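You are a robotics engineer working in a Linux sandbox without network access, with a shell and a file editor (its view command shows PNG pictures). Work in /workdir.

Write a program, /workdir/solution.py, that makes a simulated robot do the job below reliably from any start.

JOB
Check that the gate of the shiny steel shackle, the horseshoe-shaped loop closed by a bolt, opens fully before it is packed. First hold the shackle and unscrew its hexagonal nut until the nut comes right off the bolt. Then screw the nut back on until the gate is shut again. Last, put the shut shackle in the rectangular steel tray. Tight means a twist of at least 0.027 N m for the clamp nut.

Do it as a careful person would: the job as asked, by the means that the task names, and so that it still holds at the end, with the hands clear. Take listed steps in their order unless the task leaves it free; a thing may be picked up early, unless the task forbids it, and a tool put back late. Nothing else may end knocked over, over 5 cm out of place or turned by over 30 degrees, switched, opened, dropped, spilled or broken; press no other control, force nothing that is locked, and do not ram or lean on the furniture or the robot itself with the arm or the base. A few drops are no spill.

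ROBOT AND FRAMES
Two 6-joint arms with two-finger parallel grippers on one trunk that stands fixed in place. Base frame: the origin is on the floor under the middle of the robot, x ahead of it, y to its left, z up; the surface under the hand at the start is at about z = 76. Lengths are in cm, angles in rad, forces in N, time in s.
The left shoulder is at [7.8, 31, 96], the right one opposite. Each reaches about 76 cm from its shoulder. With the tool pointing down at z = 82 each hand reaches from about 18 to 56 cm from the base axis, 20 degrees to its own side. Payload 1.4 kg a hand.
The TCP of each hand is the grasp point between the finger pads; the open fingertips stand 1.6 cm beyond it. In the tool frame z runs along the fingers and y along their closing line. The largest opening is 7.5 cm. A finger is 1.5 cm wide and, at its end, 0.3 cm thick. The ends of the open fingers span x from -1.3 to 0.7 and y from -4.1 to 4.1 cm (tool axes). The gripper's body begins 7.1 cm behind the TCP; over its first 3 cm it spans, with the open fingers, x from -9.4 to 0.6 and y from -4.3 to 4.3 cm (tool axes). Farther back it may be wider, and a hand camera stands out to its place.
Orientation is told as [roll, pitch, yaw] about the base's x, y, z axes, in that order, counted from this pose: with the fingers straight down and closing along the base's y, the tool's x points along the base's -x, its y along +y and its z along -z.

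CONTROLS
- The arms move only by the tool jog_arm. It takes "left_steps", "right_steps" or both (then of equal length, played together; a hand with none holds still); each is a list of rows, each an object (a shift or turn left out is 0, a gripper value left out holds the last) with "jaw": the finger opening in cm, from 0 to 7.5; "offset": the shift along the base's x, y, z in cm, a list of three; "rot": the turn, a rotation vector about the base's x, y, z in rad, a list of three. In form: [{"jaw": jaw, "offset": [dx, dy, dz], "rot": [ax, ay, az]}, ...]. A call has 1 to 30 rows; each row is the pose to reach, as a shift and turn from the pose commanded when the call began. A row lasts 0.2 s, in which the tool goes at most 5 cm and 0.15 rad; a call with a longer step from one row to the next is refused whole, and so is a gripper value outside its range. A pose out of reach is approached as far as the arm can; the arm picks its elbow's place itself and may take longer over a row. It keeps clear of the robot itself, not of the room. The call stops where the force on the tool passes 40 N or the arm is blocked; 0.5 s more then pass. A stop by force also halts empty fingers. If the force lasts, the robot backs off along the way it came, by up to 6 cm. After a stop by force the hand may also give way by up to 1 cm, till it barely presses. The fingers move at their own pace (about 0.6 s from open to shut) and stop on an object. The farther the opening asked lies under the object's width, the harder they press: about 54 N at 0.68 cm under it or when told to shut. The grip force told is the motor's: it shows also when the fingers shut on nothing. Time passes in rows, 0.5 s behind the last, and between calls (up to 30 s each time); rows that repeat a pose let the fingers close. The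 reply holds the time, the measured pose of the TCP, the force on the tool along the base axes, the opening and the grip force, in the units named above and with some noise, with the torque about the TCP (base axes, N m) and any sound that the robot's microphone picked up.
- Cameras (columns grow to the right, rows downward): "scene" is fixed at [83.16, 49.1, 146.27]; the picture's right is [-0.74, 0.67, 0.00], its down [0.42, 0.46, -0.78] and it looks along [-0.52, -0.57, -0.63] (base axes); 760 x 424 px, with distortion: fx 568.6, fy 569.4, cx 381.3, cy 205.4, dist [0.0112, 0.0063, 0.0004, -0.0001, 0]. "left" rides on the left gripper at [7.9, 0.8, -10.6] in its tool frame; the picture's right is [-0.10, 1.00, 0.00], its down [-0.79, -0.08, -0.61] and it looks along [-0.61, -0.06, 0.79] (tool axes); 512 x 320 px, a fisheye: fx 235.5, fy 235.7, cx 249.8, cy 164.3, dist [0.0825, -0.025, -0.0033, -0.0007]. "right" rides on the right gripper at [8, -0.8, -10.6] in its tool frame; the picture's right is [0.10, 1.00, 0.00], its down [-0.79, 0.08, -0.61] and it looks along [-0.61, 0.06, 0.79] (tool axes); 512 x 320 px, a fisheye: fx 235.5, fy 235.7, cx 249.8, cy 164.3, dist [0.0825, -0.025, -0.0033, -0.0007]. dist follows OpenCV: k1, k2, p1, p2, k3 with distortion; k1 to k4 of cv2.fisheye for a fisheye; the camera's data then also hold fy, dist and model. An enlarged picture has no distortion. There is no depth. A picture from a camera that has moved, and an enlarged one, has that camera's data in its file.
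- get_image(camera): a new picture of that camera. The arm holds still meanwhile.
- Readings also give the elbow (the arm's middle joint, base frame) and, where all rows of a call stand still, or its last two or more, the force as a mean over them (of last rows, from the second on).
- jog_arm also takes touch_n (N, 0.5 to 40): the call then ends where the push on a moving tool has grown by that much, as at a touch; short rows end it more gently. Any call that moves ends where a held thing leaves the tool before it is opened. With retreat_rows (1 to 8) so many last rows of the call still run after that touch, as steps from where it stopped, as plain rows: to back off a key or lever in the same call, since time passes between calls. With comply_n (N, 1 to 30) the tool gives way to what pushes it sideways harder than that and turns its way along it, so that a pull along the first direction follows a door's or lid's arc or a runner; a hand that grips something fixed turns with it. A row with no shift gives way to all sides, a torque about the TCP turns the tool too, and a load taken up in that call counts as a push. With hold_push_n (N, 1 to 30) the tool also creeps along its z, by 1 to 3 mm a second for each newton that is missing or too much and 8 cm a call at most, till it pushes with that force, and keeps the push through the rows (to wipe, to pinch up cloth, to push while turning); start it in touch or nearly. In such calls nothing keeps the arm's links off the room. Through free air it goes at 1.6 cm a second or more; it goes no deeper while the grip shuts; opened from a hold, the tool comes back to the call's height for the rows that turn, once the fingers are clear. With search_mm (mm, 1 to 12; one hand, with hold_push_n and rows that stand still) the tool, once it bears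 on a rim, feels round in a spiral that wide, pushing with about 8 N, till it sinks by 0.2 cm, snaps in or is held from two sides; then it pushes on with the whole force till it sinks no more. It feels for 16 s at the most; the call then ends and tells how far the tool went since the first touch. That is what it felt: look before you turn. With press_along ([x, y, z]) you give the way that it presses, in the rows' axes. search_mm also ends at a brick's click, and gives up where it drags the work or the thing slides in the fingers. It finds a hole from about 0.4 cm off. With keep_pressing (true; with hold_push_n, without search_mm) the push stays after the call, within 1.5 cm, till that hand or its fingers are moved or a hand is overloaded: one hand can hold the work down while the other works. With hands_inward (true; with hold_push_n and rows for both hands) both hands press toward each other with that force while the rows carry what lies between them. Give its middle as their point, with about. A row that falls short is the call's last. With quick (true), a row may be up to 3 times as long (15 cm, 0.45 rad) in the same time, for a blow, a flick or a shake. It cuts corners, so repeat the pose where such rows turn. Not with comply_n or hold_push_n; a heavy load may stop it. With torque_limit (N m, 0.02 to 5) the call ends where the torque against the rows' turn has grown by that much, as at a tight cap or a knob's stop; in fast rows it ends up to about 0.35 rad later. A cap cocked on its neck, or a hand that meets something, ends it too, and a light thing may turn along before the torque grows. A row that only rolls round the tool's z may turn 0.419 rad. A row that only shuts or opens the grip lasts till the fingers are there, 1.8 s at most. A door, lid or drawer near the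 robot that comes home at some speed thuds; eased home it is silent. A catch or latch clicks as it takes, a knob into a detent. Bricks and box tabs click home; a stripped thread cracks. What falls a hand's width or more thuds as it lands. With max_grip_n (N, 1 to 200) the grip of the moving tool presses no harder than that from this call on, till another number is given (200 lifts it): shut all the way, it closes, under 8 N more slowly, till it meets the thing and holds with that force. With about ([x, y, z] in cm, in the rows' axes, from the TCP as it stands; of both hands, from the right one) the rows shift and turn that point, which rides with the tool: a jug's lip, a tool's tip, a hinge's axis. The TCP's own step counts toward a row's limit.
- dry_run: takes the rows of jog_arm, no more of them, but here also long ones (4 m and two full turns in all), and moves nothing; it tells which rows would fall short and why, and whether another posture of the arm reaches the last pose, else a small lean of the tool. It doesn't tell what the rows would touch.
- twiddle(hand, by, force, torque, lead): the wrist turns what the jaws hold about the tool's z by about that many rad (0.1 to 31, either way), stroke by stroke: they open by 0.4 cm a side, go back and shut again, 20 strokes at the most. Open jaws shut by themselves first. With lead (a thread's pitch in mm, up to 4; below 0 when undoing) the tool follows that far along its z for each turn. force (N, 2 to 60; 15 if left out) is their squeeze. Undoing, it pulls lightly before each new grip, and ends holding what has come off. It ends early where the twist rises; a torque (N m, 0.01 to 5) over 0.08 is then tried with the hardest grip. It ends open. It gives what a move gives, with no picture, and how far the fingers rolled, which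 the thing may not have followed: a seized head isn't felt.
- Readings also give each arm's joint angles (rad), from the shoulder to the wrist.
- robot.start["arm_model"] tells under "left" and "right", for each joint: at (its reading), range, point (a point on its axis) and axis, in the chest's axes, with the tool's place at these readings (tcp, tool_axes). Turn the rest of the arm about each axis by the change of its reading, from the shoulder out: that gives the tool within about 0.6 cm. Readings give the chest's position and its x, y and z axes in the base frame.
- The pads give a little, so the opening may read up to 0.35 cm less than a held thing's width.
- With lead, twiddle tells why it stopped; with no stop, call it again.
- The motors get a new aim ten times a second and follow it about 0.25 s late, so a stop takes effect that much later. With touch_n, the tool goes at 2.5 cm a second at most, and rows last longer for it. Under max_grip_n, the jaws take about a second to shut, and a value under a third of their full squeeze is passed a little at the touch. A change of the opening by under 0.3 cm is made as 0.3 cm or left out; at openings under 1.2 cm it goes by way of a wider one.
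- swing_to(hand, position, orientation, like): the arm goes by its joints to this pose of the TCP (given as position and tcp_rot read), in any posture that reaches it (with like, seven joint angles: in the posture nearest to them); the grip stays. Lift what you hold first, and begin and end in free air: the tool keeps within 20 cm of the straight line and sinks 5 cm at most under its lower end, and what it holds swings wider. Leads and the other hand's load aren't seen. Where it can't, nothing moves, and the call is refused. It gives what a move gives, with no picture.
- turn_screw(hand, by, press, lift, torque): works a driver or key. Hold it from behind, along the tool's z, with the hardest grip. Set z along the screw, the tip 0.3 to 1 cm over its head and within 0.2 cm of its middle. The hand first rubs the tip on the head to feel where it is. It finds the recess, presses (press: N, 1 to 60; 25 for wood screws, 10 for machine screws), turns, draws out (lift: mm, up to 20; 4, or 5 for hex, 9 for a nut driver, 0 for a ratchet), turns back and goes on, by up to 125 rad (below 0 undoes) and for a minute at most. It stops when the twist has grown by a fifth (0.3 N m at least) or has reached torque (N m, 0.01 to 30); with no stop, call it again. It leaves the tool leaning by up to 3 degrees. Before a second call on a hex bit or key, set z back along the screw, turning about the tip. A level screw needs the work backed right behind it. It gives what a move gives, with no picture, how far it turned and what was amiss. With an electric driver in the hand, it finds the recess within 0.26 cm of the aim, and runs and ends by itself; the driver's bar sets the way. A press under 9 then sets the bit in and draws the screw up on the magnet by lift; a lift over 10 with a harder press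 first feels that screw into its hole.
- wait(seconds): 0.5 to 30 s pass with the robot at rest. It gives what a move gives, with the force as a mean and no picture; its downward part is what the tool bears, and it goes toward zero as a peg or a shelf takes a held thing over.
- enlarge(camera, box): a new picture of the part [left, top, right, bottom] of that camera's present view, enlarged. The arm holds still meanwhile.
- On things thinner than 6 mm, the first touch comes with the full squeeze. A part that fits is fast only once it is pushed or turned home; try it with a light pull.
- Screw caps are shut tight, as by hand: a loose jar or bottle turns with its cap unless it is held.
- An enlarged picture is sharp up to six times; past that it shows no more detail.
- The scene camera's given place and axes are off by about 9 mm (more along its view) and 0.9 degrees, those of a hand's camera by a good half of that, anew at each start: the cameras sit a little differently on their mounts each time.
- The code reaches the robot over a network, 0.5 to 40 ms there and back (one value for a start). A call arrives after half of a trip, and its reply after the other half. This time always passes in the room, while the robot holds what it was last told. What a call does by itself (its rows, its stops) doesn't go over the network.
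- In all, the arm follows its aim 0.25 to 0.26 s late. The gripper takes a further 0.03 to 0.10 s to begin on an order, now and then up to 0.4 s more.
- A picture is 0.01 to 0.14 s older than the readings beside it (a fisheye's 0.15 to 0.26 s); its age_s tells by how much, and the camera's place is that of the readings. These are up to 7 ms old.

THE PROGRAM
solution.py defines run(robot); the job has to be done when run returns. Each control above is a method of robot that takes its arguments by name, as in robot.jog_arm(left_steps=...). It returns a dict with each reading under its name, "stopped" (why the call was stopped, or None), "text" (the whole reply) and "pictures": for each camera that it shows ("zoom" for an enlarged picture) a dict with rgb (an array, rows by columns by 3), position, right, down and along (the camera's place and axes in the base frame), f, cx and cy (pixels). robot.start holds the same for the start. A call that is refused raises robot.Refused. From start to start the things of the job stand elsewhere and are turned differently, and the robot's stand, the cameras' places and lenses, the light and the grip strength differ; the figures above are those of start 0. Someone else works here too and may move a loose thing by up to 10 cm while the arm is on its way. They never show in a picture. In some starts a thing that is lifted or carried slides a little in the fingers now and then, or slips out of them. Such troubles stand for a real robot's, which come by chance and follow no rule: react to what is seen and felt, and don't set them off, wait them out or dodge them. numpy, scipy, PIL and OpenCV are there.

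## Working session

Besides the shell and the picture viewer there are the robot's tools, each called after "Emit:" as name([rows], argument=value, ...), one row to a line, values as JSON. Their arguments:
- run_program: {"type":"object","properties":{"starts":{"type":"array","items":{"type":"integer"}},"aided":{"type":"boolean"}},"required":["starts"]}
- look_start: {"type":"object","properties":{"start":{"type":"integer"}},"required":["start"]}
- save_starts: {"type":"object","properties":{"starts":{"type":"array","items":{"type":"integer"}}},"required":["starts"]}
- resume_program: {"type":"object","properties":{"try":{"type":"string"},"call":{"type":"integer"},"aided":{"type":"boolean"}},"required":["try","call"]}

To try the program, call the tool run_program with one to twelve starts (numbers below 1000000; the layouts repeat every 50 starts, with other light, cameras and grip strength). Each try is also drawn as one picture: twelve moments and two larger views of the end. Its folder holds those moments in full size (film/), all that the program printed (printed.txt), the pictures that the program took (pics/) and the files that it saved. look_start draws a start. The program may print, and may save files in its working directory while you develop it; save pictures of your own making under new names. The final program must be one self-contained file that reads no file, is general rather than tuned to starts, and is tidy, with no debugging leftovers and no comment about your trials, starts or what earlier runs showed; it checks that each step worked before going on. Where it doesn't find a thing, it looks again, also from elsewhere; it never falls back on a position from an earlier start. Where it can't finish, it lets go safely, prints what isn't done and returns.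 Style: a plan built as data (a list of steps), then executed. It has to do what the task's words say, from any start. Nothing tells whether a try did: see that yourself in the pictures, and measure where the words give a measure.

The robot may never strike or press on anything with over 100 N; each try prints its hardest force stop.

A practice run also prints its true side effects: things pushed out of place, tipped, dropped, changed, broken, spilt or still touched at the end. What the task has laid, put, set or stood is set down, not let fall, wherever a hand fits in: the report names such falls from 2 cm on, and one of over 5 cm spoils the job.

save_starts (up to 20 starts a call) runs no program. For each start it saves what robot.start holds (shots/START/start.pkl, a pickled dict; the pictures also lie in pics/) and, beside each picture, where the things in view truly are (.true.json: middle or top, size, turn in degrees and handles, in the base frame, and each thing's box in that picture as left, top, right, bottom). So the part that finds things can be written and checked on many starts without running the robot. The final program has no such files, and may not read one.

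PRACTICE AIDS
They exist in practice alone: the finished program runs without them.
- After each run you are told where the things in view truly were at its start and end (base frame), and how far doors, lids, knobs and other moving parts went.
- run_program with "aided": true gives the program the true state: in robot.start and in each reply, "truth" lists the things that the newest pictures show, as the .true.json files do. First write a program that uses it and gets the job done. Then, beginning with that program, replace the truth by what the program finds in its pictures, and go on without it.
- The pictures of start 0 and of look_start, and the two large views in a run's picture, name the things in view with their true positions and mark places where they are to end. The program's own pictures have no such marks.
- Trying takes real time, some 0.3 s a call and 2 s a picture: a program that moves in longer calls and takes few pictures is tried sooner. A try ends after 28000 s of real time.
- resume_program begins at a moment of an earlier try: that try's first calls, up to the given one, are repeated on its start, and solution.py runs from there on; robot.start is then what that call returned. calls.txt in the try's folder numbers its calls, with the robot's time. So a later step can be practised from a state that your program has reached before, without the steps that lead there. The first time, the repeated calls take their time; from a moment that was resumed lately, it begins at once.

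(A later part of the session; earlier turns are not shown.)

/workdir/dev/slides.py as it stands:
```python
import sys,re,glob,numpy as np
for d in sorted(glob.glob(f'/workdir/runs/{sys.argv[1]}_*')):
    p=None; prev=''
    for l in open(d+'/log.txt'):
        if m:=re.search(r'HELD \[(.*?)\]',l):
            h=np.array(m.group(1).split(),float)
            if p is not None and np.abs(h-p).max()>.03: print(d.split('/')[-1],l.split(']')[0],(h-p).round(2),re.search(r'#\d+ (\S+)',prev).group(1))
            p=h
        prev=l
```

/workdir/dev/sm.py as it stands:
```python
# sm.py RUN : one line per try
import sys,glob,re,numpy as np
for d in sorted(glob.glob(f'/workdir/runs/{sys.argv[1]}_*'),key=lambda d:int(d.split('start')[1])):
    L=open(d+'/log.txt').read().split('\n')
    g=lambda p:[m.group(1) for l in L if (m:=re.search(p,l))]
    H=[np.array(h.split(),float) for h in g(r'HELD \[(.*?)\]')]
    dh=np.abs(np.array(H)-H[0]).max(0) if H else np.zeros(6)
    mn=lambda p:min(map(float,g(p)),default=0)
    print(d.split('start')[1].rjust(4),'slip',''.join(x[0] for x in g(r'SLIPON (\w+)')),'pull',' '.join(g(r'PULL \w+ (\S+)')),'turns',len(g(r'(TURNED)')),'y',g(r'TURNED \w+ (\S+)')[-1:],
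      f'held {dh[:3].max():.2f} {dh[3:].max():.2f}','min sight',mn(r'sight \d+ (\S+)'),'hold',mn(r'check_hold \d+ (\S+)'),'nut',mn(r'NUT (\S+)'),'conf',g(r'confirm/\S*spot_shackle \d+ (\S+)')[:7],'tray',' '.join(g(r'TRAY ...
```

```bash
cd /workdir/dev; python3 sm.py 045; python3 slides.py 045
```

```text
 118 slip T pull .02/.01 .01/.02 1.04 .01/.04 turns 26 y ['-2.601'] held 0.05 0.03 min sight 0.53 hold 0.69 nut 0.48 conf ['0.82'] tray s0.87 r0.91 s0.80 s0.88
 150 slip T pull .02/.01 .01/.01 1.05 .02/.01 turns 26 y ['-2.597'] held 0.21 0.11 min sight 0.5 hold 0.34 nut 0.47 conf ['0.68'] tray s0.93 r0.91 s0.48 r0.74 s0.59
 152 slip T pull .00/.01 .89 .01/.01 turns 25 y ['-2.597'] held 0.03 0.03 min sight 0.57 hold 0.75 nut 0.53 conf ['0.79'] tray s0.89 r0.94 s0.76 s0.87
 153 slip T pull .01/.01 .01/.00 1.12 .01/.01 turns 26 y ['-2.604'] held 0.05 0.07 min sight 0.54 hold 0.69 nut 0.49 conf ['0.73'] tray s0.90 r0.94 s0.79 s0.90
 154 slip T pull .00/.01 1.22 .03/.01 turns 25 y ['-2.599'] held 0.01 0.04 min sight 0.56 hold 0.75 nut 0.4 conf ['0.76'] tray s0.93 r0.94 s0.63 s0.92
 155 slip T pull .01/.01 .91 .00/.01 turns 25 y ['-2.606'] held 0.01 0.03 min sight 0.53 hold 0.69 nut 0.49 conf ['0.74'] tray s0.91 r0.90 s0.85 s0.92
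 156 slip T pull .01/.00 1.04 .00/.01 turns 25 y ['-2.598'] held 0.01 0.03 min sight 0.53 hold 0.71 nut 0.43 conf ['0.75'] tray s0.85 r0.94 s0.68 s0.86
 157 slip T pull .00/.01 1.16 .03/.01 turns 25 y ['-2.602'] held 0.04 0.16 min sight 0.51 hold 0.73 nut 0.51 conf ['0.79'] tray s0.91 r0.92 s0.73 s0.91
 158 slip T pull .01/.01 1.04 .00/.01 turns 25 y ['-2.6'] held 0.01 0.07 min sight 0.55 hold 0.7 nut 0.5 conf ['0.20', '0.76'] tray s0.87 r0.93 s0.75 s0.88
 159 slip T pull .01/.00 .95 .01/.04 turns 25 y ['-2.6'] held 0.04 0.15 min sight 0.54 hold 0.36 nut 0.47 conf ['0.79'] tray s0.93 r0.76 s0.82 s0.92
 160 slip T pull .01/.01 1.27 .01/.00 turns 25 y ['-2.599'] held 0.01 0.07 min sight 0.51 hold 0.72 nut 0.53 conf ['0.76'] tray s0.93 r0.93 s0.73 s0.92
 161 slip T pull .02/.00 1.08 .02/.01 turns 25 y ['-2.522'] held 0.03 0.02 min sight 0.56 hold 0.68 nut 0.44 conf ['0.73'] tray s0.92 r0.92 s0.84 s0.91
045_start118 [368 582.8 [-0.02 -0.    0.    0.    0.03  0.  ] tighten/turn_nut/grip_nut/read_nut/check_hold
045_start150 [79 101.9 [-0.02 -0.01 -0.2  -0.   -0.07 -0.02] unscrew/turn_nut/grip_nut/read_nut/check_hold
045_start157 [42 50.3 [-0.    0.   -0.02 -0.   -0.06 -0.01] bring_hands_together/check_hold
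045_start157 [383 571.1 [-0.   -0.   -0.01 -0.   -0.06 -0.02] lay_in_tray/check_hold
045_start159 [47 53.3 [-0.01 -0.   -0.02  0.   -0.08 -0.02] bring_hands_together/check_hold
```

```bash
cd /workdir; wc -l src/*.py; cat src/5_job.py
```

```text
   66 src/1_geom.py
  132 src/2_models.py
  262 src/3_vision.py
  229 src/4_robot.py
  607 src/5_job.py
 1296 total
# ----------------------------------------------------------------------------------------------
# The job
# ----------------------------------------------------------------------------------------------

SURE = .5                    # a fit with this score needs no second look
LIKELY = .42                 # one with a lower score is not believed
CLEAR_HEIGHT = BENCH + 12    # a hand, with the shackle in it, passes over the tray
RING_WIDTHS = (4.8, 6.3)     # openings that tell what is held
NUT_WIDTHS = (1.25, 1.9)
FULL_GRIP, NUT_GRIP = 200, 30
ROUND_NUT = 3.2              # the opening with which the fingers roll freely round the nut
NUT_AHEAD = .7               # how far beyond the grasp point the nut is gripped
SEAT_TORQUE = .08            # N m, three times what counts as tight
PARKED = (33, 38, 0, 0)      # x, y, heading and lean for the left hand; mirrored for the right
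LOOKOUTS = [(36, 15, 0, 0), (46, 12, -.4, .35), (31, 32, -.9, -.1), (36, -3, -.8, .35), (48, 26, 0, .3)]
LEANS = (.55, .65, .75, .85, .3, 0)  # a hand that leans back sees the bolt, and reaches farther

Bearing = namedtuple('Bearing', 'aside y roll')
Grasp = namedtuple('Grasp', 'arm turn tool')
Search = namedtuple('Search', 'margin reach keep changes')

# Ways to look for the shackle round a guess: the last is for one that has swung between the fingers.
CLOSE = Search(.07, 50, 2, [np.eye(4)])
WIDER = Search(.2, 110, 4, [pose(turn=.08 * tilt) for tilt in (np.zeros(3), *np.eye(3), *-np.eye(3))])
WIDEST = Search(.45, 170, 6, [pose(turn=tilt) for tilt in product((0, -.15, .15), repeat=3)])
SWUNG = Search(.2, 50, 8, [shifted(RING_MIDDLE) @ turned(y=y) @ turned(x=x, z=z) @ shifted(-RING_MIDDLE)
                           for y, x, z in product(np.arange(-12, 6) * .15, (0, -.2, .2), (0, -.2, .2))])


def high_pose(arm, x, y, turn, lean):
    return shifted(x, arm.sign * y, BENCH + 24) @ turned(z=arm.sign * turn) @ turned(y=-lean) @ FINGERS_DOWN


def ring_grasp(lean, turn=0):
    """The tool's pose across the ring, in the frame of an upright shackle."""
    return shifted(RING_MIDDLE) @ turned(z=turn) @ shifted(-.44, 0, .75) @ turned(y=-lean) @ FINGERS_DOWN


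def suits_work(arm, held):
    """Whether a hand that holds the shackle like this has a good grip and can offer the nut to the other hand."""
    ring, bolt = apply(held, [(RING_MIDDLE, 0, 0), (0, 0, 0)])
    return arm.sign * held[1, 1] > .96 and norm(ring - (0, 0, .7)) < 1.1 and bolt[0] > 0 and bolt[2] > -3.8


def slant(shackle):
    """How far the shackle is from lying flat."""
    return abs(shackle[2, 0] - LYING[2, 0])


def upright(shackle):
    """The shackle's frame with z upward, whichever way round it lies."""
    return shackle if shackle[2, 2] > 0 else shackle @ OVERTURNED


def inside_by(tray, points):
    """How far each point is within the tray's walls, seen from above."""
    return (TRAY_SIZE[:2] / 2 - np.abs(apply(inv(tray), points)[..., :2])).min(-1)


def find_shackle_near(camera, guess, searches, shape=SHACKLE, either_way=False):
    """The shackle's pose in a hand's camera; goes through the searches till one is sure of it."""
    fits = []
    for margin, reach, keep, changes in searches:
        picture = camera.close_up(guess, shape.corners, margin)
        fits.append(search(picture, shape, [guess @ change for change in changes], reach, keep, either_way=either_way))
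        if best_of(fits).score > SURE:
            break
    if best_of(fits).score < LIKELY:
        raise Setback(f'the {camera.name} camera does not show the shackle where it should be')
    return best_of(fits).pose


class Job:
    """The steps of the job, and what is known between them.

    The two arms' readings disagree by a centimetre or more, so each hand goes by its own camera."""

    def __init__(self, robot):
        link = Link(robot)
        self.arms = self.holder, self.turner = Arm(link, 'left'), Arm(link, 'right')
        self.scene = Camera(link, 'scene')
        self.facts = {'hands apart'}
        self.tray = None         # the tray's pose
        self.glimpses = {}       # where each camera last seemed to show the tray
        self.lying = None        # the shackle's pose while no hand holds it
        self.free_spot = None    # where it lay at first: clear bench to work over
        self.held = None         # the shackle in the holder's tool frame
        self.seen = None         # the shackle by the turner's readings
        self.between = None      # from the holder's readings to the turner's
        self.nut_y = NUT_SEATED  # the nut's place along the bolt
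        self.nut_in_hand = None  # the nut's middle in the turner's tool frame, while it is off

    # Looking ----------------------------------------------------------------------------------

    def look_round(self, spot, name):
        """What spot(camera) finds; the hands are moved about till some camera shows it."""
        free = [self.turner] if 'held' in self.facts else self.arms
        for camera in (self.scene, *(arm.camera for arm in free)):
            if (found := spot(camera)) is not None:
                return found
        if 'held' in self.facts:
            self.hold_aside()
        for lookout, arm in product(LOOKOUTS, free):
            if (found := spot(self.scene)) is None:
                with suppress(Setback):
                    self.stand_off(arm, lookout)
                found = spot(arm.camera)
                self.stand_off(arm, PARKED)
            if found is not None:
                return found
        raise Setback(f'no camera shows the {name}')

    def spot_tray(self, camera):
        """The tray's pose, if it shows clearly, or fairly well at a place that another look bears out."""
        picture = camera.overview()
        hints = [T for by, T in [(None, self.tray), *self.glimpses.items()] if by != camera.name and T is not None]
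        guesses = find_rims(picture, 8) + [shifted(*-camera.offset) @ T for T in hints]
        tilt, reaches = (.08, (20, 14, 10, 8, 6, 4, 3, 2, 2)) if camera.arm else (.02, (10, 8, 6, 4, 3, 2, 2))
        trays = [fit_shape([picture], TRAY, guess, (3, 3, 1.5, tilt, tilt, .1), reaches).pose for guess in guesses]
        fit = best_of(Fit(picture.share_shown(TRAY, tray), tray) for tray in trays)
        tray = self.glimpses[camera.name] = camera.on_bench(fit.pose, 0)
        borne_out = any(norm((tray - T)[:2, 3]) < 3 for T in hints)
        return tray if fit.score > (.52 if borne_out else .68) else None

    @staticmethod
    def spot_shackle(camera):
        """The pose of the lying shackle, if a close look at one of the things on the bench shows it."""
        tilt = .1 if camera.arm else .03
        for lump in find_lumps(camera.overview(), 5):
            picture = camera.close_up(lump, [(7, 0, 1), (-7, 0, 1), (0, 7, 1), (0, -7, 1)], .15)
            guesses = [lump @ turned(z=k * np.pi / 12) @ inv(pose(SHACKLE_MIDDLE)) @ LYING for k in range(24)]
            fit = search(picture, SHACKLE, guesses, 120, 5, (2, 2, 2, tilt, tilt, .2), either_way=True)
            if fit.score > SURE:
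                return camera.on_bench(fit.pose, LYING[2, 3])
        return None

    def check_hold(self):
        """Makes sure that the shackle is still held, and sees how it sits in the fingers."""
        self.feel_shackle()
        tool = self.holder.tool
        self.held = inv(tool) @ find_shackle_near(self.holder.camera, tool @ self.held, (CLOSE, SWUNG, WIDEST))

    def feel_shackle(self):
        if not self.holder.holds(RING_WIDTHS):
            raise Setback('the shackle is not between the fingers')

    def sight(self, searches=(CLOSE, WIDER)):
        """Sees where the shackle is for the turner."""
        self.feel_shackle()
        shape = SHACKLE.behind(apply(inv(self.held), gripper_screen(self.holder.opening)))
        told = self.holder.tool @ self.held
        self.seen = find_shackle_near(self.turner.camera, self.between @ told, searches, shape)
        if norm(parts_of(inv(told) @ self.seen) / np.repeat((7, .4), 3)) > 1:
            raise Setback('the two hands disagree on where the shackle is')
        self.between = self.seen @ inv(told)

    def nut_pictures(self, y, arms):
        """Close-ups of the place y on the bolt's axis, in the shackle's frame."""
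        screens = [SHACKLE.triangles, apply(inv(self.seen) @ self.turner.tool, gripper_screen(self.turner.opening, .02))]
        pictures = []
        for arm in arms:
            shackle = self.seen if arm is self.turner else arm.tool @ self.held
            picture = arm.camera.close_up(shackle @ shifted(y=y), NUT.corners, 1.2)
            pictures.append(Picture(picture.data, inv(shackle) @ picture.camera, screens))
        return pictures

    def read_nut(self, within=.3):
        """Sees where the nut is on the bolt, and returns how it is turned."""
        self.check_hold()
        for arm in (self.holder, self.turner):
            if arm is self.turner:
                self.sight()
            pictures = self.nut_pictures(self.nut_y, [arm])
            fit = scan_nut(pictures, shifted(y=self.nut_y), np.outer(np.arange(-within, within, .01), (0, 1, 0)))
            fit = fit_shape(pictures, NUT, fit.pose, (.01, .1, .01, .003, .2, .003), (5, 4, 3))
            if fit.score > .3:
                self.nut_y = fit.pose[1, 3]
                return parts_of(fit.pose)[4]
        raise Setback('the nut does not show on the bolt')

    def read_loose_nut(self):
        """Sees, with both hands' cameras, where the nut sits in the turner's fingers."""
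        self.feel_nut()
        self.check_hold()
        self.sight()
        hand = inv(self.seen) @ self.turner.tool
        guess = hand @ pose(self.nut_in_hand, (np.pi / 2, 0, 0))
        pictures = self.nut_pictures(guess[1, 3], self.arms)
        fit = scan_nut(pictures, guess, np.mgrid[-.45:.46:.05, -.45:.46:.05, -.15:.16:.05].reshape(3, -1).T)
        fit = fit_shape(pictures, NUT, fit.pose, (.3, .3, .3, .05, .1, .05), (8, 6, 4, 3, 3))
        if fit.score < .35:
            raise Setback('the nut does not show between the fingers')
        self.nut_in_hand = apply(inv(hand), fit.pose[:3, 3])

    def feel_nut(self):
        if not self.turner.holds(NUT_WIDTHS):
            raise Setback('the nut is not between the fingers')

    # Moving about the bolt ----------------------------------------------------------------------

    @staticmethod
    def stand_off(arm, place):
        arm.unfold()
        arm.rise(CLEAR_HEIGHT)
        arm.move(arm.chain.within_reach(high_pose(arm, *place)), 3)

    def hold_aside(self):
        """Takes the shackle back over the clear bench where it lay."""
        arm = self.holder
        place = pose(self.free_spot, (0, 0, heading(self.free_spot - arm.chain.shoulder)))
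        arm.move(arm.chain.within_reach(shifted(z=8) @ self.resting(place, LEANS[0])))

    @property
    def stroke(self):
        """The lowest and the highest roll that the turner's wrist has room for."""
        return (-1, 2.14) if self.turner.side == 'right' else (-1.8, 1.34)

    @property
    def showing_roll(self):
        """The roll at which the holder's camera sees in between the turner's fingers."""
        return .7 * self.turner.sign

    @property
    def tip(self):
        """The point of the turner that is steered: the loose nut if it holds that, else its grasp point."""
        return np.eye(4) if self.nut_in_hand is None else pose(self.nut_in_hand)

    def on_bolt(self, y, roll, lean=0., sunk=0.):
        """The turner's pose along the bolt with its tip at y; at no roll its camera is underneath.

        sunk shifts the tip toward the camera's side, and lean tilts the wrist the other way."""
        axis = self.seen[:3, 1]
        down = unit(axis * axis[2] - [0, 0, 1])
        T = pose(apply(self.seen, (0, y, 0)), np.column_stack([down, np.cross(axis, down), axis]))
        return T @ turned(z=roll) @ shifted(sunk) @ turned(y=lean) @ inv(self.tip)

    def off_from(self, target):
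        return inv(target @ self.tip) @ self.turner.tool @ self.tip

    def bearing(self):
        """Where the turner is, in the terms of on_bolt: how far off the axis, y and roll."""
        at = self.off_from(self.on_bolt(0, 0))
        return Bearing(norm(at[:2, 3]), at[2, 3], heading(at[:, 0]))

    def centre(self, within, *place):
        """Brings the turner to a place of on_bolt, looking after every move."""
        for attempt in range(10):
            self.turner.settle(self.on_bolt(*place), .6)
            self.sight()
            if norm(self.off_from(self.on_bolt(*place))[:3, 3] * [1, 1, .6]) < within * (1 + .1 * attempt):
                return
        raise Setback('the hand does not come to rest in line with the bolt')

    def roll(self, y, first, last, pitch=0., step=.12, **options):
        """Rolls the turner about the bolt; tells whether a torque limit ended that."""
        rolls = np.linspace(first, last, int(abs(last - first) / step) + 2)[1:]
        return self.turner.follow([self.on_bolt(y + pitch * (a - first) / (2 * np.pi), a) for a in rolls], **options)

    def grip_nut(self, roll):
        """Takes a new grip on the nut, with the fingertips clear of the shackle's ear."""
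        if self.turner.opening < ROUND_NUT - .3:
            self.feel_shackle()
            self.turner.open(ROUND_NUT)
        y = min(NUT_SEATED - 1.25, self.nut_y - NUT_AHEAD)
        self.centre(.18, y, roll)
        self.read_nut()
        self.turner.grip(NUT_GRIP)
        self.feel_nut()
        return self.bearing().y

    def turn_nut(self, first, last, **options):
        """One stroke from a new grip; tells whether a torque limit ended it."""
        stopped = self.roll(self.grip_nut(first), first, last, PITCH, touching=True, **options)
        self.nut_y += PITCH * (self.bearing().roll - first) / (2 * np.pi)
        return stopped

    def nut_comes_along(self):
        """Pulls lightly at the gripped nut. It counts as held by the thread only if the hand is seen
        to stay with the shackle, and to be just where it was when the pull is over."""
        def place():
            self.sight()
            return apply(inv(self.seen) @ self.turner.tool, (0, 0, NUT_AHEAD))
        before, tool = place(), self.turner.tool
        for pull, play in ((1.2, .5), (0, .2)):
            self.turner.move(tool @ shifted(z=-pull), .3, touching=True)
            if norm(place() - before) > play:
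                return True
        return False

    # The steps ----------------------------------------------------------------------------------

    def find_tray(self):
        self.tray = self.look_round(self.spot_tray, 'tray')

    def find_shackle(self):
        self.lying = self.look_round(self.spot_shackle, 'shackle')
        if self.free_spot is None:
            self.free_spot = np.r_[apply(self.lying, SHACKLE_MIDDLE)[:2], BENCH]
< truncated lines 306-322 >
...} camera does not show its own fingers')
            self.stand_off(arm, PARKED)

    def clear_of_tray(self, arm, tool):
        """Whether the camera and the open fingers of a hand at this pose keep off the tray's walls."""
        points = apply(tool, [arm.camera.mount[:3, 3], (0, 4, 0), (0, -4, 0)])
        over = np.maximum(points[:, 2] - BENCH - TRAY_SIZE[2], 0)
        return (np.hypot(inside_by(self.tray, points), over) > (2.8, 1, 1)).all()

    def best_grasp(self, arms, turns):
        """The grasp for the lying shackle: within reach, clear of the tray and, if it can be, fit for the work."""
        def drawbacks(grasp):
            arm, _, tool = grasp
            return arm.chain.shortfall(tool), not self.clear_of_tray(arm, tool), not suits_work(arm, inv(tool) @ self.lying)
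        return min((Grasp(arm, turn, upright(self.lying) @ ring_grasp(lean, turn))
                    for turn, lean, arm in product(turns, LEANS, arms)), key=drawbacks)

    def take_hold(self):
        """Picks the shackle up by its ring."""
        arm, turn, tool = self.best_grasp(self.arms if self.nut_in_hand is None else [self.holder], (0, np.pi))
        self.holder, self.turner = self.arms if arm is self.arms[0] else self.arms[::-1]
        sightings = [self.spot_shackle(self.scene)]
        arm.open(WIDE_OPEN)
        arm.move(arm.chain.within_reach(shifted(z=3) @ tool @ shifted(z=-10)), 3)
        self.lying = find_shackle_near(arm.camera, self.lying, (WIDER, WIDEST), either_way=True)
        sightings.append(self.spot_shackle(self.scene))
        tool = self.best_grasp([arm], [turn]).tool
        for back in (6, 3, 1.2, 0, 0, 0, 0, 0):
            stop = tool @ shifted(z=-back)
            arm.settle(arm.chain.within_reach(stop) if back > 4 else stop, 1.5 if back > 2 else .6)
            was, self.lying = self.lying, find_shackle_near(arm.camera, self.lying, (CLOSE, WIDER))
            if norm(apply(self.lying, SHACKLE.corners) - apply(was, SHACKLE.corners), axis=1).max() > 1.5:
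                raise Setback('the shackle has been moved')
            tool = self.best_grasp([arm], [turn]).tool
            if norm((tool - arm.tool)[:3, 3]) < .28:
                break
        else:
            raise Setback('the hand does not come to rest round the ring')
        self.held = inv(arm.tool) @ self.lying
        self.tray = self.scene.learn_offset(self.lying, *sightings) @ self.tray
        arm.grip(FULL_GRIP)
        self.feel_shackle()
        self.facts.add('held')
        arm.rise(CLEAR_HEIGHT)
        self.check_hold()

    def lay_aside(self):
        """Sets the shackle down where, and turned so that, a hand can take it as the work needs it."""
        arm, choices = self.holder, []
        spots = self.free_spot, apply(self.tray, (0, 0, TRAY_FLOOR))
        for (rank, spot), turn, lean in product(enumerate(spots), np.arange(-4, 5) * .45, LEANS):
            tool = self.resting(pose(spot, (0, 0, heading(spot - arm.chain.shoulder) + turn)), lean)
            shackle = tool @ self.held
            lacking = self.arms[int(shackle[2, 2] < 0)].chain.shortfall(upright(shackle) @ ring_grasp(.65))
            cost = lacking + 8 * slant(shackle) + rank + abs(turn) / 4
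            choices.append(((arm.chain.shortfall(tool), not self.clear_of_tray(arm, tool), cost), tool))
        self.stand_off(self.turner, PARKED)
        self.set_down(min(choices, key=lambda choice: choice[0])[1])

    def bring_hands_together(self):
        """Holds the shackle low over the bench, the nut tilted up toward the turner, which comes to it."""
        holder, turner = self.holder, self.turner
        self.check_hold()
        if not suits_work(holder, self.held):
            self.lay_aside()
            raise Setback('the shackle has to be taken anew')
        x, y, _ = self.free_spot
        y -= max(x - 52, 0) * np.tan(heading(self.free_spot - turner.chain.shoulder))
        spot = np.array([np.clip(x, 48, 52), holder.sign * np.clip(holder.sign * y, 2, 13), BENCH + 11])
        turn = (sum(heading(spot - arm.chain.shoulder) for arm in self.arms) - holder.sign * np.pi / 2) / 2
        tool = turned(z=turn) @ turned(x=-.6 * holder.sign) @ ring_grasp(.65)
        holder.settle(pose(spot - (tool @ self.held)[:3, 3]) @ tool)
        self.check_hold()
        self.seen, self.between = holder.tool @ self.held, np.eye(4)
        if self.nut_in_hand is None:
            turner.open(ROUND_NUT)
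        if self.bearing().aside > 3:
            turner.move(self.on_bolt(-16, .5), 3)
        self.facts.discard('hands apart')
        for y in (-10, -7):
            turner.move(self.on_bolt(y, .5))
            self.sight((WIDER, WIDEST))
        self.centre(.3, -5.8, .5)

    def unscrew(self):
        low, high = self.stroke
        for _ in range(20):
            self.turn_nut(high, low)
            if self.nut_y < NUT_AT_THREAD + .1 and self.nut_comes_along():
                self.feel_nut()
                self.nut_in_hand = np.array([0, 0, NUT_AHEAD])
                return
        raise Setback('the nut does not come off the thread')

    def take_nut_off(self):
        """Draws the nut well clear of the bolt and sees that it is."""
        self.turner.move(self.on_bolt(NUT_AT_TIP - 2.5, self.bearing().roll), .4, touching=True)
        self.turner.move(self.on_bolt(NUT_AT_TIP - 2, self.showing_roll))
        self.read_loose_nut()
        if self.bearing().y > NUT_AT_TIP - 1:
            raise Setback('the nut is not clear of the bolt')

    def slip_nut_on(self, roll, push):
        """Tries once to get the nut over the end of the bolt, and tells whether it went.

        The nut has less play than the arms. So it is offered aslant, till the bolt's edge dips into
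        its hole, drawn sideways against that edge, which centres it, and only then straightened."""
        lean, hook = .25, .4
        self.sight()
        self.turner.settle(self.on_bolt(NUT_AT_TIP - 1, roll), .6)
        self.read_loose_nut()
        self.centre(.18, NUT_AT_TIP - .5, roll, lean, -hook)
        for place in ((push - .25, roll, lean, -hook), (push - .25, roll, lean, hook), (push, roll, 0, hook), (push, roll)):
            self.turner.move(self.on_bolt(*place), .12, .02, touching=True)
        self.sight()
        if self.bearing().aside < .25 and self.bearing().y < NUT_AT_THREAD - .1:
            self.turner.move(self.on_bolt(push, roll), .12, .02, touching=True)
            self.sight()
        self.feel_nut()
        return self.bearing().y > NUT_AT_THREAD - .2 and self.bearing().aside < .25

    def start_thread(self):
        """Puts the nut on the bolt and turns it, under a light push, till the thread holds."""
        roll, push = self.showing_roll, NUT_AT_THREAD + .4
        for _ in range(8):
            if self.slip_nut_on(roll, push):
                self.roll(push, roll, self.stroke[1], touching=True, torque_limit=.15)
                if not self.nut_comes_along():
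                    self.nut_in_hand, self.nut_y = None, NUT_AT_THREAD
                    return
            self.turner.move(self.on_bolt(NUT_AT_TIP - 2.5, self.bearing().roll), .4, touching=True)
        raise Setback('the nut does not take the thread')

    def run_nut_down(self):
        for _ in range(20):
            if self.turn_nut(*self.stroke, torque_limit=SEAT_TORQUE) and self.nut_y > NUT_SEATED - .1:
                return
        raise Setback('the nut does not reach its seat')

    def tighten(self):
        """Twists the nut against its seat and lets go under the twist, so that it isn't turned back."""
        if not self.turn_nut(-.7, 0, step=.03, torque_limit=SEAT_TORQUE):
            self.facts.discard('nut down')
            raise Setback('the nut still turns freely')
        self.sight()
        _, y, roll = self.bearing()
        self.roll(y, roll, roll + .1, step=.03, touching=True)
        twisted = self.read_nut()
        self.turner.open(ROUND_NUT)
        if abs(np.sin(3 * (self.read_nut() - twisted))) > .35 or self.nut_y < NUT_SEATED - .1:
            raise Setback('the nut did not stay against its seat')

    def part_hands(self):
        self.turner.back_off(7)
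        self.stand_off(self.turner, PARKED)

    def resting(self, place, lean):
        """The holder's pose that sets the shackle down on the middle of a level frame, with this lean."""
        tool = turned(y=-lean) @ FINGERS_DOWN
        corners = apply(tool @ self.held, SHACKLE.corners)
        low, high = corners.min(0), corners.max(0)
        return place @ shifted(*-(low + high)[:2] / 2, -low[2]) @ tool

    def place_in_tray(self):
        """The holder's pose that lays the shackle flattest and nearest to the middle of the tray."""
        arm, choices = self.holder, []
        turn = heading(self.tray[:3, 3] - arm.chain.shoulder)
        for x, y, lean in product(range(-6, 7, 2), range(-4, 5), np.arange(-.5, .86, .05)):
            spot = *apply(self.tray, (x, y, 0))[:2], BENCH + TRAY_FLOOR
            tool = self.resting(pose(spot, (0, 0, turn)), lean)
            room = inside_by(self.tray, apply(tool @ self.held, SHACKLE.corners)).min()
            if room > 1.5 and self.clear_of_tray(arm, tool):
                choices.append((15 * slant(tool @ self.held) - min(room, 4) + .1 * np.hypot(x, y), tool))
        for _, tool in sorted(choices, key=lambda choice: choice[0]):
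            if not arm.chain.shortfall(shifted(z=4) @ tool):
                return tool
        raise Setback('the tray is out of reach')

    def lay_in_tray(self):
        """Carries the shackle over the tray, following that if it has been moved, and sets it down."""
        arm = self.holder
        arm.rise(CLEAR_HEIGHT)
        self.check_hold()
        self.turner.camera.learn_offset(self.tray, self.spot_tray(self.turner.camera))
        for _ in range(5):
            arm.move(arm.chain.within_reach(shifted(z=8) @ self.place_in_tray()))
            self.check_hold()
            was = self.tray
            self.find_tray()
            if norm((self.tray - was)[:2, 3]) < 1.5:
                return self.set_down(self.place_in_tray())
        raise Setback('the tray does not stay in one place')

    def set_down(self, tool):
        """Lowers the shackle toward this pose of the holder till it is borne, and lets go."""
        arm = self.holder
        if arm.lower(tool) > 2.2:
            arm.rise(CLEAR_HEIGHT)
            raise Setback('the shackle meets something on its way down')
        self.feel_shackle()
        arm.open(WIDE_OPEN)
        self.facts.discard('held')
        arm.move(arm.chain.within_reach(shifted(z=10) @ arm.tool @ shifted(z=-4)), .8)

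    def confirm(self):
        """Takes the hand away and sees that the shackle lies in the tray."""
        self.facts.discard('laid down')
        self.stand_off(self.holder, PARKED)
        self.find_tray()
        self.find_shackle()
        if inside_by(self.tray, apply(self.lying, SHACKLE_MIDDLE)) < 1.5:
            raise Setback('the shackle is not within the walls')
        self.facts.add('laid down')

    # After a setback ----------------------------------------------------------------------------

    def take_stock(self):
        """Parts the hands and drops the facts that no longer hold."""
        holder, turner = self.holder, self.turner
        if not holder.holds(RING_WIDTHS):
            self.facts -= {'held', 'shackle found', 'tray found'}
            holder.let_go()
        if self.nut_in_hand is not None and not turner.holds(NUT_WIDTHS):
            self.facts -= {'nut loose', 'gate opened'}
            self.nut_in_hand, self.nut_y = None, NUT_AT_THREAD - .15
        if 'hands apart' not in self.facts:
            self.facts = self.facts - {'hands together'} | {'hands apart'}
            if 'held' not in self.facts:
                holder.back_off(7)
            if self.nut_in_hand is None:
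                if 'held' not in self.facts and turner.holds(NUT_WIDTHS):
                    turner.lower(shifted(z=BENCH + 4 - turner.tool[2, 3]) @ turner.tool)
                turner.open(ROUND_NUT)
            turner.back_off(7)
        if 'held' not in self.facts or 'nut tight' in self.facts:
            self.stand_off(turner, PARKED)
        if 'held' not in self.facts:
            self.stand_off(holder, PARKED)

    def put_away(self, arm):
        """Sets whatever the hand holds on the clear bench, and takes the hand away."""
        if arm.holds(RING_WIDTHS) or arm.holds(NUT_WIDTHS):
            spot = self.free_spot + (0, 4 * arm.sign, 2)
            tool = pose(spot, (0, 0, heading(spot - arm.chain.shoulder))) @ turned(y=-.75) @ FINGERS_DOWN
            arm.rise(CLEAR_HEIGHT)
            arm.lower(arm.chain.within_reach(tool))
            arm.let_go()
        self.stand_off(arm, PARKED)


# ----------------------------------------------------------------------------------------------
# The plan
# ----------------------------------------------------------------------------------------------

# A step is due while neither the fact that it gives nor the one that it is needed for holds.
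Step = namedtuple('Step', 'name action gives needed_for tries')

PLAN = [
    Step('find the tray', Job.find_tray, 'tray found', 'laid down', 2),
    Step('find the shackle', Job.find_shackle, 'shackle found', 'laid down', 2),
    Step('find how the hand cameras sit', Job.calibrate, 'calibrated', 'laid down', 3),
    Step('take hold of the shackle', Job.take_hold, 'held', 'laid down', 8),
    Step('bring the free hand to the nut', Job.bring_hands_together, 'hands together', 'nut tight', 8),
    Step('unscrew the nut', Job.unscrew, 'nut loose', 'gate opened', 6),
    Step('take the nut right off the bolt', Job.take_nut_off, 'gate opened', 'nut on', 4),
    Step('start the nut on the thread again', Job.start_thread, 'nut on', 'nut down', 6),
    Step('screw the nut down', Job.run_nut_down, 'nut down', 'nut tight', 6),
    Step('tighten the nut', Job.tighten, 'nut tight', 'laid down', 6),
    Step('take the free hand away', Job.part_hands, 'hands apart', 'laid down', 3),
    Step('lay the shackle in the tray', Job.lay_in_tray, 'laid down', 'packed', 6),
    Step('see that it lies in the tray', Job.confirm, 'packed', 'packed', 3),
]


def run(robot):
    job, setbacks = Job(robot), Counter()
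    while due := [step for step in PLAN if not {step.gives, step.needed_for} & job.facts]:
        step = due[0]
        if setbacks[step] == step.tries:
            for arm in (job.turner, job.holder):
                with suppress(Setback):
                    job.put_away(arm)
            print(f"Not done: {'; '.join(step.name for step in due)}.")
            return
        try:
            step.action(job)
            job.facts.add(step.gives)
            print(f'Done: {step.name}.')
        except Setback as setback:
            print(f'Could not {step.name}: {setback}.')
            setbacks[step] += 1
            with suppress(Setback):
                job.take_stock()
```

```bash
cd /workdir; cat src/1_geom.py src/2_models.py src/4_robot.py
```

```text
"""Checks that the gate of a steel shackle opens, shuts it again and lays the shackle in its tray.

One hand holds the shackle by its ring. The other unscrews the nut, takes it right off, sets it
on again and screws it tight. The arms' readings are too coarse for that, so the hands are guided
by fitting edge models of the shackle and the nut to the pictures of their own cameras.

The steps are listed in PLAN, at the end. Lengths are in cm, angles in rad; poses are 4 x 4 matrices.
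"""
from collections import Counter, namedtuple
from contextlib import suppress
from copy import copy
from functools import cached_property
from itertools import filterfalse, product

import cv2
import numpy as np
from numpy.linalg import inv, norm
from scipy.spatial.transform import Rotation


class Setback(Exception):
    """A step did not come out as it should; the plan takes stock and tries again."""


# ----------------------------------------------------------------------------------------------
# Poses
# ----------------------------------------------------------------------------------------------

def pose(shift=(0, 0, 0), turn=(0, 0, 0)):
    """The pose with this position and this rotation (a rotation vector or a matrix)."""
    turn = np.asarray(turn, float)
    T = np.eye(4)
    T[:3, :3] = cv2.Rodrigues(turn)[0] if turn.ndim == 1 else Rotation.from_matrix(turn).as_matrix()
    T[:3, 3] = shift
    return T


def shifted(x=0, y=0, z=0):
    return pose((x, y, z))


def turned(x=0, y=0, z=0):
    return pose(turn=(x, y, z))


def parts_of(T):
    """Position and rotation vector of a pose, as six numbers."""
    return np.r_[T[:3, 3], Rotation.from_matrix(T[:3, :3]).as_rotvec()]


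def apply(T, points):
    return np.asarray(points, float) @ T[:3, :3].T + T[:3, 3]


def unit(v):
    return v / (norm(v, axis=-1, keepdims=True) + 1e-12)


def heading(v):
    return np.arctan2(v[1], v[0])


FINGERS_DOWN = turned(y=np.pi)
OVERTURNED = turned(x=np.pi)


# ----------------------------------------------------------------------------------------------
# Shapes
# ----------------------------------------------------------------------------------------------

def loft(rings, closed=False):
    """Corners and outward faces of the solid through these rings: capped, or closed on itself."""
    corners, n, count = np.vstack(rings), len(rings[0]), len(rings)
    faces = [[k * n + i, k * n + (i + 1) % n, (k + 1) % count * n + (i + 1) % n, (k + 1) % count * n + i]
             for k in range(count if closed else count - 1) for i in range(n)]
    if not closed:
        faces += [list(range(n))[::-1], list(range(len(corners) - n, len(corners)))]
    volume = sum(np.linalg.det(corners[[f[0], f[i], f[i + 1]]]) for f in faces for i in range(1, len(f) - 1))
    return corners, [f if volume > 0 else f[::-1] for f in faces]


def lathe(profile, sides, closed=False):
    """A solid about the y axis from (radius, y) pairs."""
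    a = np.arange(sides) * 2 * np.pi / sides
    return loft([np.c_[r * np.cos(a), np.full(sides, y), r * np.sin(a)] for r, y in profile], closed)


def hidden(points, eye, triangles):
    """Which points lie behind one of the triangles, seen from the eye."""
    a, b, c = (triangles - eye).transpose(1, 0, 2)
    normal = np.cross(b - a, c - a)
    depth = (normal * a).sum(1)
    a, b, c, normal, depth = (v[depth < 0] for v in (a, b, c, normal, depth))
    ray = points - eye - .06 * unit(points - eye)
    inside = (ray @ np.cross(a, b).T < 0) & (ray @ np.cross(b, c).T < 0) & (ray @ np.cross(c, a).T < 0)
    return (inside & (ray @ normal.T < depth)).any(1)


class Shape:
    """A group of solids that can tell which of its edges show from a viewpoint."""

    def __init__(self, solids, spacing=.2):
        corners, faces = [], []
        for solid_corners, solid_faces in solids:
            faces += [[i + len(corners) for i in f] for f in solid_faces]
            corners += list(solid_corners)
        self.spacing = spacing
        self.corners = V = np.array(corners)
        self.normals = unit(np.array([np.cross(V[f], np.roll(V[f], -1, 0)).sum(0) for f in faces]))
        self.triangles = V[np.array([[f[0], f[i], f[i + 1]] for f in faces for i in range(1, len(f) - 1)])]
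        face_of = {(f[i - 1], f[i]): k for k, f in enumerate(faces) for i in range(len(f))}
        self.edges = np.array([[i, j, k, face_of[j, i]] for (i, j), k in face_of.items() if i < j])
        self.sharp = (self.normals[self.edges[:, 2]] * self.normals[self.edges[:, 3]]).sum(1) < np.cos(.72)

    def behind(self, screen):
        """The same shape with a screen that moves along with it."""
        screened = copy(self)
        screened.triangles = np.concatenate([self.triangles, screen])
        return screened

    def outline(self, eye, screens=(), thinning=1):
        """Points on the visible silhouettes and creases, and the edges' directions there."""
        V, E = self.corners, self.edges
        first, second = (((eye - V[E[:, 0]]) * self.normals[E[:, k]]).sum(1) > 0 for k in (2, 3))
        E = E[(first != second) | (self.sharp & first)]
        counts = np.round(norm(V[E[:, 1]] - V[E[:, 0]], axis=1) / (self.spacing * thinning) + .1).astype(int)
        along = np.concatenate([(np.arange(n) + .5) / max(n, 1) for n in counts])[:, None]
        E = np.repeat(E, counts, 0)
        runs = V[E[:, 1]] - V[E[:, 0]]
        points = V[E[:, 0]] + along * runs
        seen = ~hidden(points, eye, np.concatenate([self.triangles, *screens]))
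        return points[seen], unit(runs[seen])


def shackle_solids():
    """Band, spacer, bolt and bolt head. The origin is on the bolt, midway between the ears;
    x points to the ring and y to the bolt's head."""
    outer = [(-1.207, 2.11), (-.013, 2.12), (2.278, 1.766), (3.221, 1.876), (4.082, 2.554),
             (5.194, 2.857), (6.34, 2.695), (7.343, 2.087), (8.006, 1.138), (8.243, 0)]
    inner = [(-1.201, 1.775), (-.019, 1.786), (2.246, 1.435), (3.352, 1.567), (4.228, 2.258),
             (5.216, 2.526), (6.232, 2.384), (7.111, 1.846), (7.702, 1.009), (7.909, 0)]
    outer, inner = (half + [(x, -y) for x, y in half[-2::-1]] for half in (outer, inner))
    h = 1.104
    return [loft([np.array([[*o, h], [*i, h], [*i, -h], [*o, -h]]) for o, i in zip(outer, inner)]),
            lathe([(1.474, -1.724), (1.598, -1.6), (1.598, 1.6), (1.474, 1.724)], 32),
            lathe([(.336, -3.709), (.439, -3.606), (.439, -2.1)], 20),
            lathe([(.842, 2.183), (.842, 2.702)], 6)]


def tray_solids():
    """The origin is the middle of the tray's underside; x runs along it."""
    def ring(inset, z, radius=1.2):
        angles = np.array([k * np.pi / 2 + a for k in range(4) for a in np.linspace(1e-3, np.pi / 2 - 1e-3, 4)])
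        way = np.c_[np.cos(angles), np.sin(angles)]
        return np.c_[np.sign(way) * (TRAY_SIZE[:2] / 2 - radius) + way * (radius - inset), np.full(len(way), z)]
    return [loft([ring(0, 0), ring(0, TRAY_SIZE[2]), ring(.25, TRAY_SIZE[2]), ring(.25, TRAY_FLOOR)])]


def gripper_screen(opening, margin=.08):
    """Triangles, in the tool frame, round all that the fingers and the gripper's body hide."""
    front, pad = .65 + margin, opening / 2 - margin
    solids = [loft([np.array([[front, side * pad, z], [front, side * (pad + thick + 2 * margin), z],
                              [back - margin, side * (pad + thick + 2 * margin), z], [back - margin, side * pad, z]])
                    for z, back, thick in [(1.55 + margin, -.44, .27), (-1.25, -2.95, .77), (-7.1, -8.3, 3.2)]])
              for side in (1, -1)]
    solids.append(loft([np.array([[.6, 4.3, z], [.6, -4.3, z], [-9.4, -4.3, z], [-9.4, 4.3, z]]) for z in (-7.1, -10)]))
    return Shape(solids).triangles


def finger_outline(opening, spacing):
    """Points and directions of the finger edges that a hand's own camera sees, in the tool frame."""
    chain = np.array([(.64, 2.39, -5.08), (.64, .765, -1.25), (.65, .27, 1.56), (.6, 0, 1.51),
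                      (-.44, 0, 1.5), (-1.71, 0, .09), (-5.48, .26, -4.04)]) + [0, opening / 2, 0]
    points, runs = [], []
    for side in (1, -1):
        for a, b in zip(chain[:-1] * [1, side, 1], chain[1:] * [1, side, 1]):
            n = max(2, int(norm(b - a) / spacing))
            points += [a + (k + .5) / n * (b - a) for k in range(n)]
            runs += [unit(b - a) * side] * n
    return np.array(points), np.array(runs)


BENCH = 76.
TRAY_SIZE = np.array([26., 18., 4.])
TRAY_FLOOR = .3
RING_MIDDLE = 5.19                      # x of the ring's widest place
SHACKLE_MIDDLE = (3.3, 0, 0)
LYING = shifted(z=1.6) @ turned(y=.06)  # the shackle at rest, from the surface under its bolt
PITCH = .15
NUT_SEATED = -2.62                      # y of the nut's middle: against the ear,
NUT_AT_THREAD = -3.5                    # where the thread begins to hold,
NUT_AT_TIP = -4.05                      # and against the end of the bolt

SHACKLE = Shape(shackle_solids())
NUT = Shape([lathe([(.866, -.345), (.866, .345), (.481, .345), (.481, -.345)], 6, closed=True)], .07)
TRAY = Shape(tray_solids(), .6)


# ----------------------------------------------------------------------------------------------
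# The robot
# ----------------------------------------------------------------------------------------------

WIDE_OPEN = 7.5


class Link:
    """Passes calls on to the robot and keeps its newest readings."""

    def __init__(self, robot):
        self.robot, self.readings = robot, dict(robot.start)

    def call(self, control, **arguments):
        try:
            reply = getattr(self.robot, control)(**arguments)
        except self.robot.Refused as refusal:
            raise Setback(f'{control} was refused ({refusal})') from refusal
        self.readings.update(reply)
        return reply


class Camera:
    """The scene camera, or the camera on an arm's hand."""

    def __init__(self, link, name, arm=None):
        self.link, self.name, self.arm = link, name, arm
        self.lens = link.robot.start['pictures'][name]
        told = pose(self.lens['position'], np.column_stack([self.lens[axis] for axis in ('right', 'down', 'along')]))
        self.mount = inv(arm.tool) @ told if arm else told
        self.offset = np.zeros(2)  # from where it shows things on the bench to where the hands meet them

    def placed(self, data):
        if not self.arm:
            return Picture(data, self.mount)
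        return Picture(data, self.arm.tool @ self.mount, [apply(self.arm.tool, gripper_screen(self.arm.opening))])

    def on_bench(self, T, height):
        """The pose of a far thing that shows at T and lies this high over the bench."""
        ray = (T - self.placed(self.lens).camera)[:3, 3]
        return shifted(*self.offset) @ pose(ray * (BENCH + height - T[2, 3]) / ray[2]) @ T

    def learn_offset(self, known, *sightings):
        """Corrects the offset by the newest sighting of a thing whose pose is known; returns the correction."""
        errors = [(known - shown)[:2, 3] for shown in sightings if shown is not None]
        error = errors[-1] if errors and norm(errors[-1]) < 4.5 else np.zeros(2)
        self.offset += error
        return shifted(*error)

    def overview(self):
        return self.placed(self.link.call('get_image', camera=self.name)['pictures'][self.name])

    def close_up(self, T, points, margin):
        """An enlarged picture of these points of the frame T, with a margin (a share of their span)."""
        whole = self.placed(self.lens)
        pixels = whole.project(T, points)
        low, high = pixels.min(0), pixels.max(0)
        half = np.clip((high - low).max() * (.5 + margin), 20, whole.size[1] / 2)
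        middle = np.clip((low + high) / 2, half, whole.size - half)
        box = [round(v) for v in (*(middle - half), *(middle + half))]
        return self.placed(self.link.call('enlarge', camera=self.name, box=box)['pictures']['zoom'])


class Chain:
    """The kinematics of one arm."""

    JOINTS = [0, 1, 3, 4, 5, 6]

    def __init__(self, start, side):
        model, chest = start['arm_model'][side], np.array(start['chest position'])
        self.rest, self.limits, points, axes = (np.array(model[k])[self.JOINTS] for k in ('at', 'range', 'point', 'axis'))
        self.points, self.axes = points + chest, unit(axes)
        self.tool = pose(model['tcp'] + chest, np.transpose(model['tool_axes']))
        self.shoulder = self.points[0]

    def forward(self, angles):
        """The tool's pose and its Jacobian."""
        T, points, axes = np.eye(4), [], []
        for point, axis, angle in zip(self.points, self.axes, angles - self.rest):
            points.append(apply(T, point))
            axes.append(T[:3, :3] @ axis)
            T = T @ pose(point, axis * angle) @ pose(-point)
        T = T @ self.tool
        return T, np.hstack([np.cross(axes, T[:3, 3] - points), axes]).T

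    def solve(self, T, angles=None):
        """Joint angles for the pose T, near the given ones, and by how much they miss it."""
        if angles is None:
            angles = np.array([heading(T[:3, 3] - self.shoulder) * self.axes[0, 2], .6, 1.4, .5, 1.57, 0])
        weights = np.array([1, 1, 1, 20, 20, 20])
        for _ in range(60):
            at, jacobian = self.forward(angles)
            miss = weights * np.r_[T[:3, 3] - at[:3, 3], cv2.Rodrigues(T[:3, :3] @ at[:3, :3].T)[0].ravel()]
            if norm(miss) < .005:
                break
            jacobian = weights[:, None] * jacobian
            change = np.linalg.solve(jacobian.T @ jacobian + .5 * np.eye(6), jacobian.T @ miss)
            angles = np.clip(angles + change * .4 / max(np.abs(change).max(), .4), *self.limits.T)
        return angles, norm(miss)

    def outward(self, T, distance):
        """The pose T, shifted level and straight away from the shoulder."""
        return pose(distance * unit((T[:3, 3] - self.shoulder) * [1, 1, 0])) @ T

    def shortfall(self, T):
        """0 if the pose can be taken with some reach to spare, else about the distance that is lacking."""
        return round(self.solve(self.outward(T, 1.2))[1], 1)

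    def within_reach(self, T):
        """The pose T, drawn toward the shoulder as far as needed."""
        nearer = (self.outward(T, -distance) for distance in range(16))
        return next(filterfalse(self.shortfall, nearer), T)


class Arm:
    """An arm whose commands allow for the sag and the friction of its soft joints."""

    FRICTION = np.array([.0034, .011, .005, .005, .0055, .0048])  # how far each joint trails its command

    def __init__(self, link, side):
        self.link, self.side, self.sign = link, side, 1 if side == 'left' else -1
        self.chain = Chain(link.robot.start, side)
        self.camera = Camera(link, side, self)
        self.sag, self.command = np.zeros(6), self.angles

    def reading(self, name):
        return self.link.readings[f'{self.side}_{name}']

    @property
    def tool(self):
        return pose(self.reading('position'), Rotation.from_euler('xyz', self.reading('tcp_rot')).as_matrix()) @ FINGERS_DOWN

    @property
    def opening(self):
        return self.reading('grip_width')

    @property
    def angles(self):
        return self.chain.solve(self.tool, np.array(self.reading('joint angles'))[Chain.JOINTS])[0]

    def holds(self, widths):
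        return widths[0] < self.opening < widths[1]

    def jog(self, rows, **options):
        return self.link.call('jog_arm', **{f'{self.side}_steps': rows}, **options)

    def open(self, opening):
        self.jog([dict(jaw=opening)] * 2)

    def let_go(self):
        """Opens only a little, so that fingers that are inside the ring don't take it along."""
        self.open(min(self.opening + 1.6, WIDE_OPEN))

    def grip(self, force):
        self.jog([dict(jaw=0)] * 2, max_grip_n=force)

    def follow(self, poses, touching=False, **options):
        """Goes through the poses, a row each. Tells whether a torque limit ended the move.

        The sag is learnt from every move that isn't touching anything."""
        angles, before, aims = self.angles, self.chain.forward(self.command)[0], []
        lead = np.clip(self.command - angles - self.sag, -self.FRICTION, self.FRICTION)
        for T in poses:
            last, angles = angles, self.chain.solve(T, angles)[0]
            if not aims or norm(angles - last) > 1e-5:
                lead = self.FRICTION * np.tanh((angles - last) / .0015)
            aim = self.chain.forward(angles + self.sag + lead)[0]
            aims.append(np.r_[(aim - before)[:3, 3], parts_of(aim @ inv(before))[3:]])
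        run_up = min(int(max(norm(aims[0][:3]) / 4.5, norm(aims[0][3:]) / .13)), 3)
        aims[:1] = np.linspace(0, aims[0], run_up + 2)[1:]
        reply = self.jog([dict(offset=aim[:3].tolist(), rot=aim[3:].tolist()) for aim in aims], **options)
        stopped, fell_short = reply['stopped'], 'out of reach' in reply['text']
        if stopped or fell_short:
            self.command = self.angles + self.sag
        else:
            self.command = angles + self.sag + lead
            self.sag += 0 if touching else .6 * np.clip(angles - self.angles, -.02, .02)
        if stopped and 'torque' not in stopped:
            raise Setback(f'the {self.side} arm was {stopped}')
        if fell_short and np.abs(angles - self.angles).max() > .15:
            raise Setback(f'the {self.side} arm fell short of its aim')
        return bool(stopped)

    def move(self, T, step=2., turn_step=.12, touching=False):
        """Goes to T in a straight line, turning the way that the joints allow, and comes to rest."""
        start, first = self.tool[:3, 3], self.angles
        last, miss = self.chain.solve(T, first if norm(parts_of(inv(T) @ self.tool)[3:]) < .5 else None)
        if miss > .5:
            raise Setback(f'the {self.side} arm cannot reach {T[:3, 3].round()}')
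        swing = max(norm(self.chain.forward(angles)[1][3:] @ (last - first)) for angles in np.linspace(first, last, 4))
        count = int(max(norm(T[:3, 3] - start) / step, swing / turn_step, np.abs(last - first).max() / .12)) + 1
        poses = [pose(start + t * (T[:3, 3] - start), self.chain.forward(first + t * (last - first))[0][:3, :3])
                 for t in np.arange(1, count + 1) / count]
        poses += poses[-1:] * (count > 1)
        for k in range(0, len(poses), 27):
            self.follow(poses[k:k + 27], touching)

    def settle(self, T, step=2.):
        """Goes to T and corrects till the readings agree with it."""
        for attempt in range(4):
            miss = parts_of(inv(T) @ self.tool)
            if norm(miss[:3]) < .08 + .04 * attempt and norm(miss[3:]) < .02:
                break
            self.move(T, step)

    def rise(self, height):
        if self.tool[2, 3] < height - 1:
            self.move(self.chain.within_reach(shifted(z=height - self.tool[2, 3]) @ self.tool), 1.2)

    def back_off(self, distance):
        self.move(self.tool @ shifted(z=-distance), .7, touching=True)

    def unfold(self):
        """Takes a hand that is drawn in close to the trunk out to where it has room to turn."""
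        cramped = 25 - norm((self.tool[:3, 3] - self.chain.shoulder)[:2])
        if cramped > 3:
            self.move(self.chain.outward(self.tool, cramped))

    def lower(self, T):
        """Comes down toward T till something bears the hand or its load; tells how far over T that is."""
        for height in (8, 6.5, 5):
            self.move(self.chain.within_reach(shifted(z=height) @ T))
        for height in np.arange(4, -5, -.6):
            self.move(shifted(z=height) @ T, .3, touching=True)
            if (over := (self.tool - T)[2, 3]) > height + 1.2:
                return over
        raise Setback(f'the {self.side} hand finds nothing to set its load on')
```

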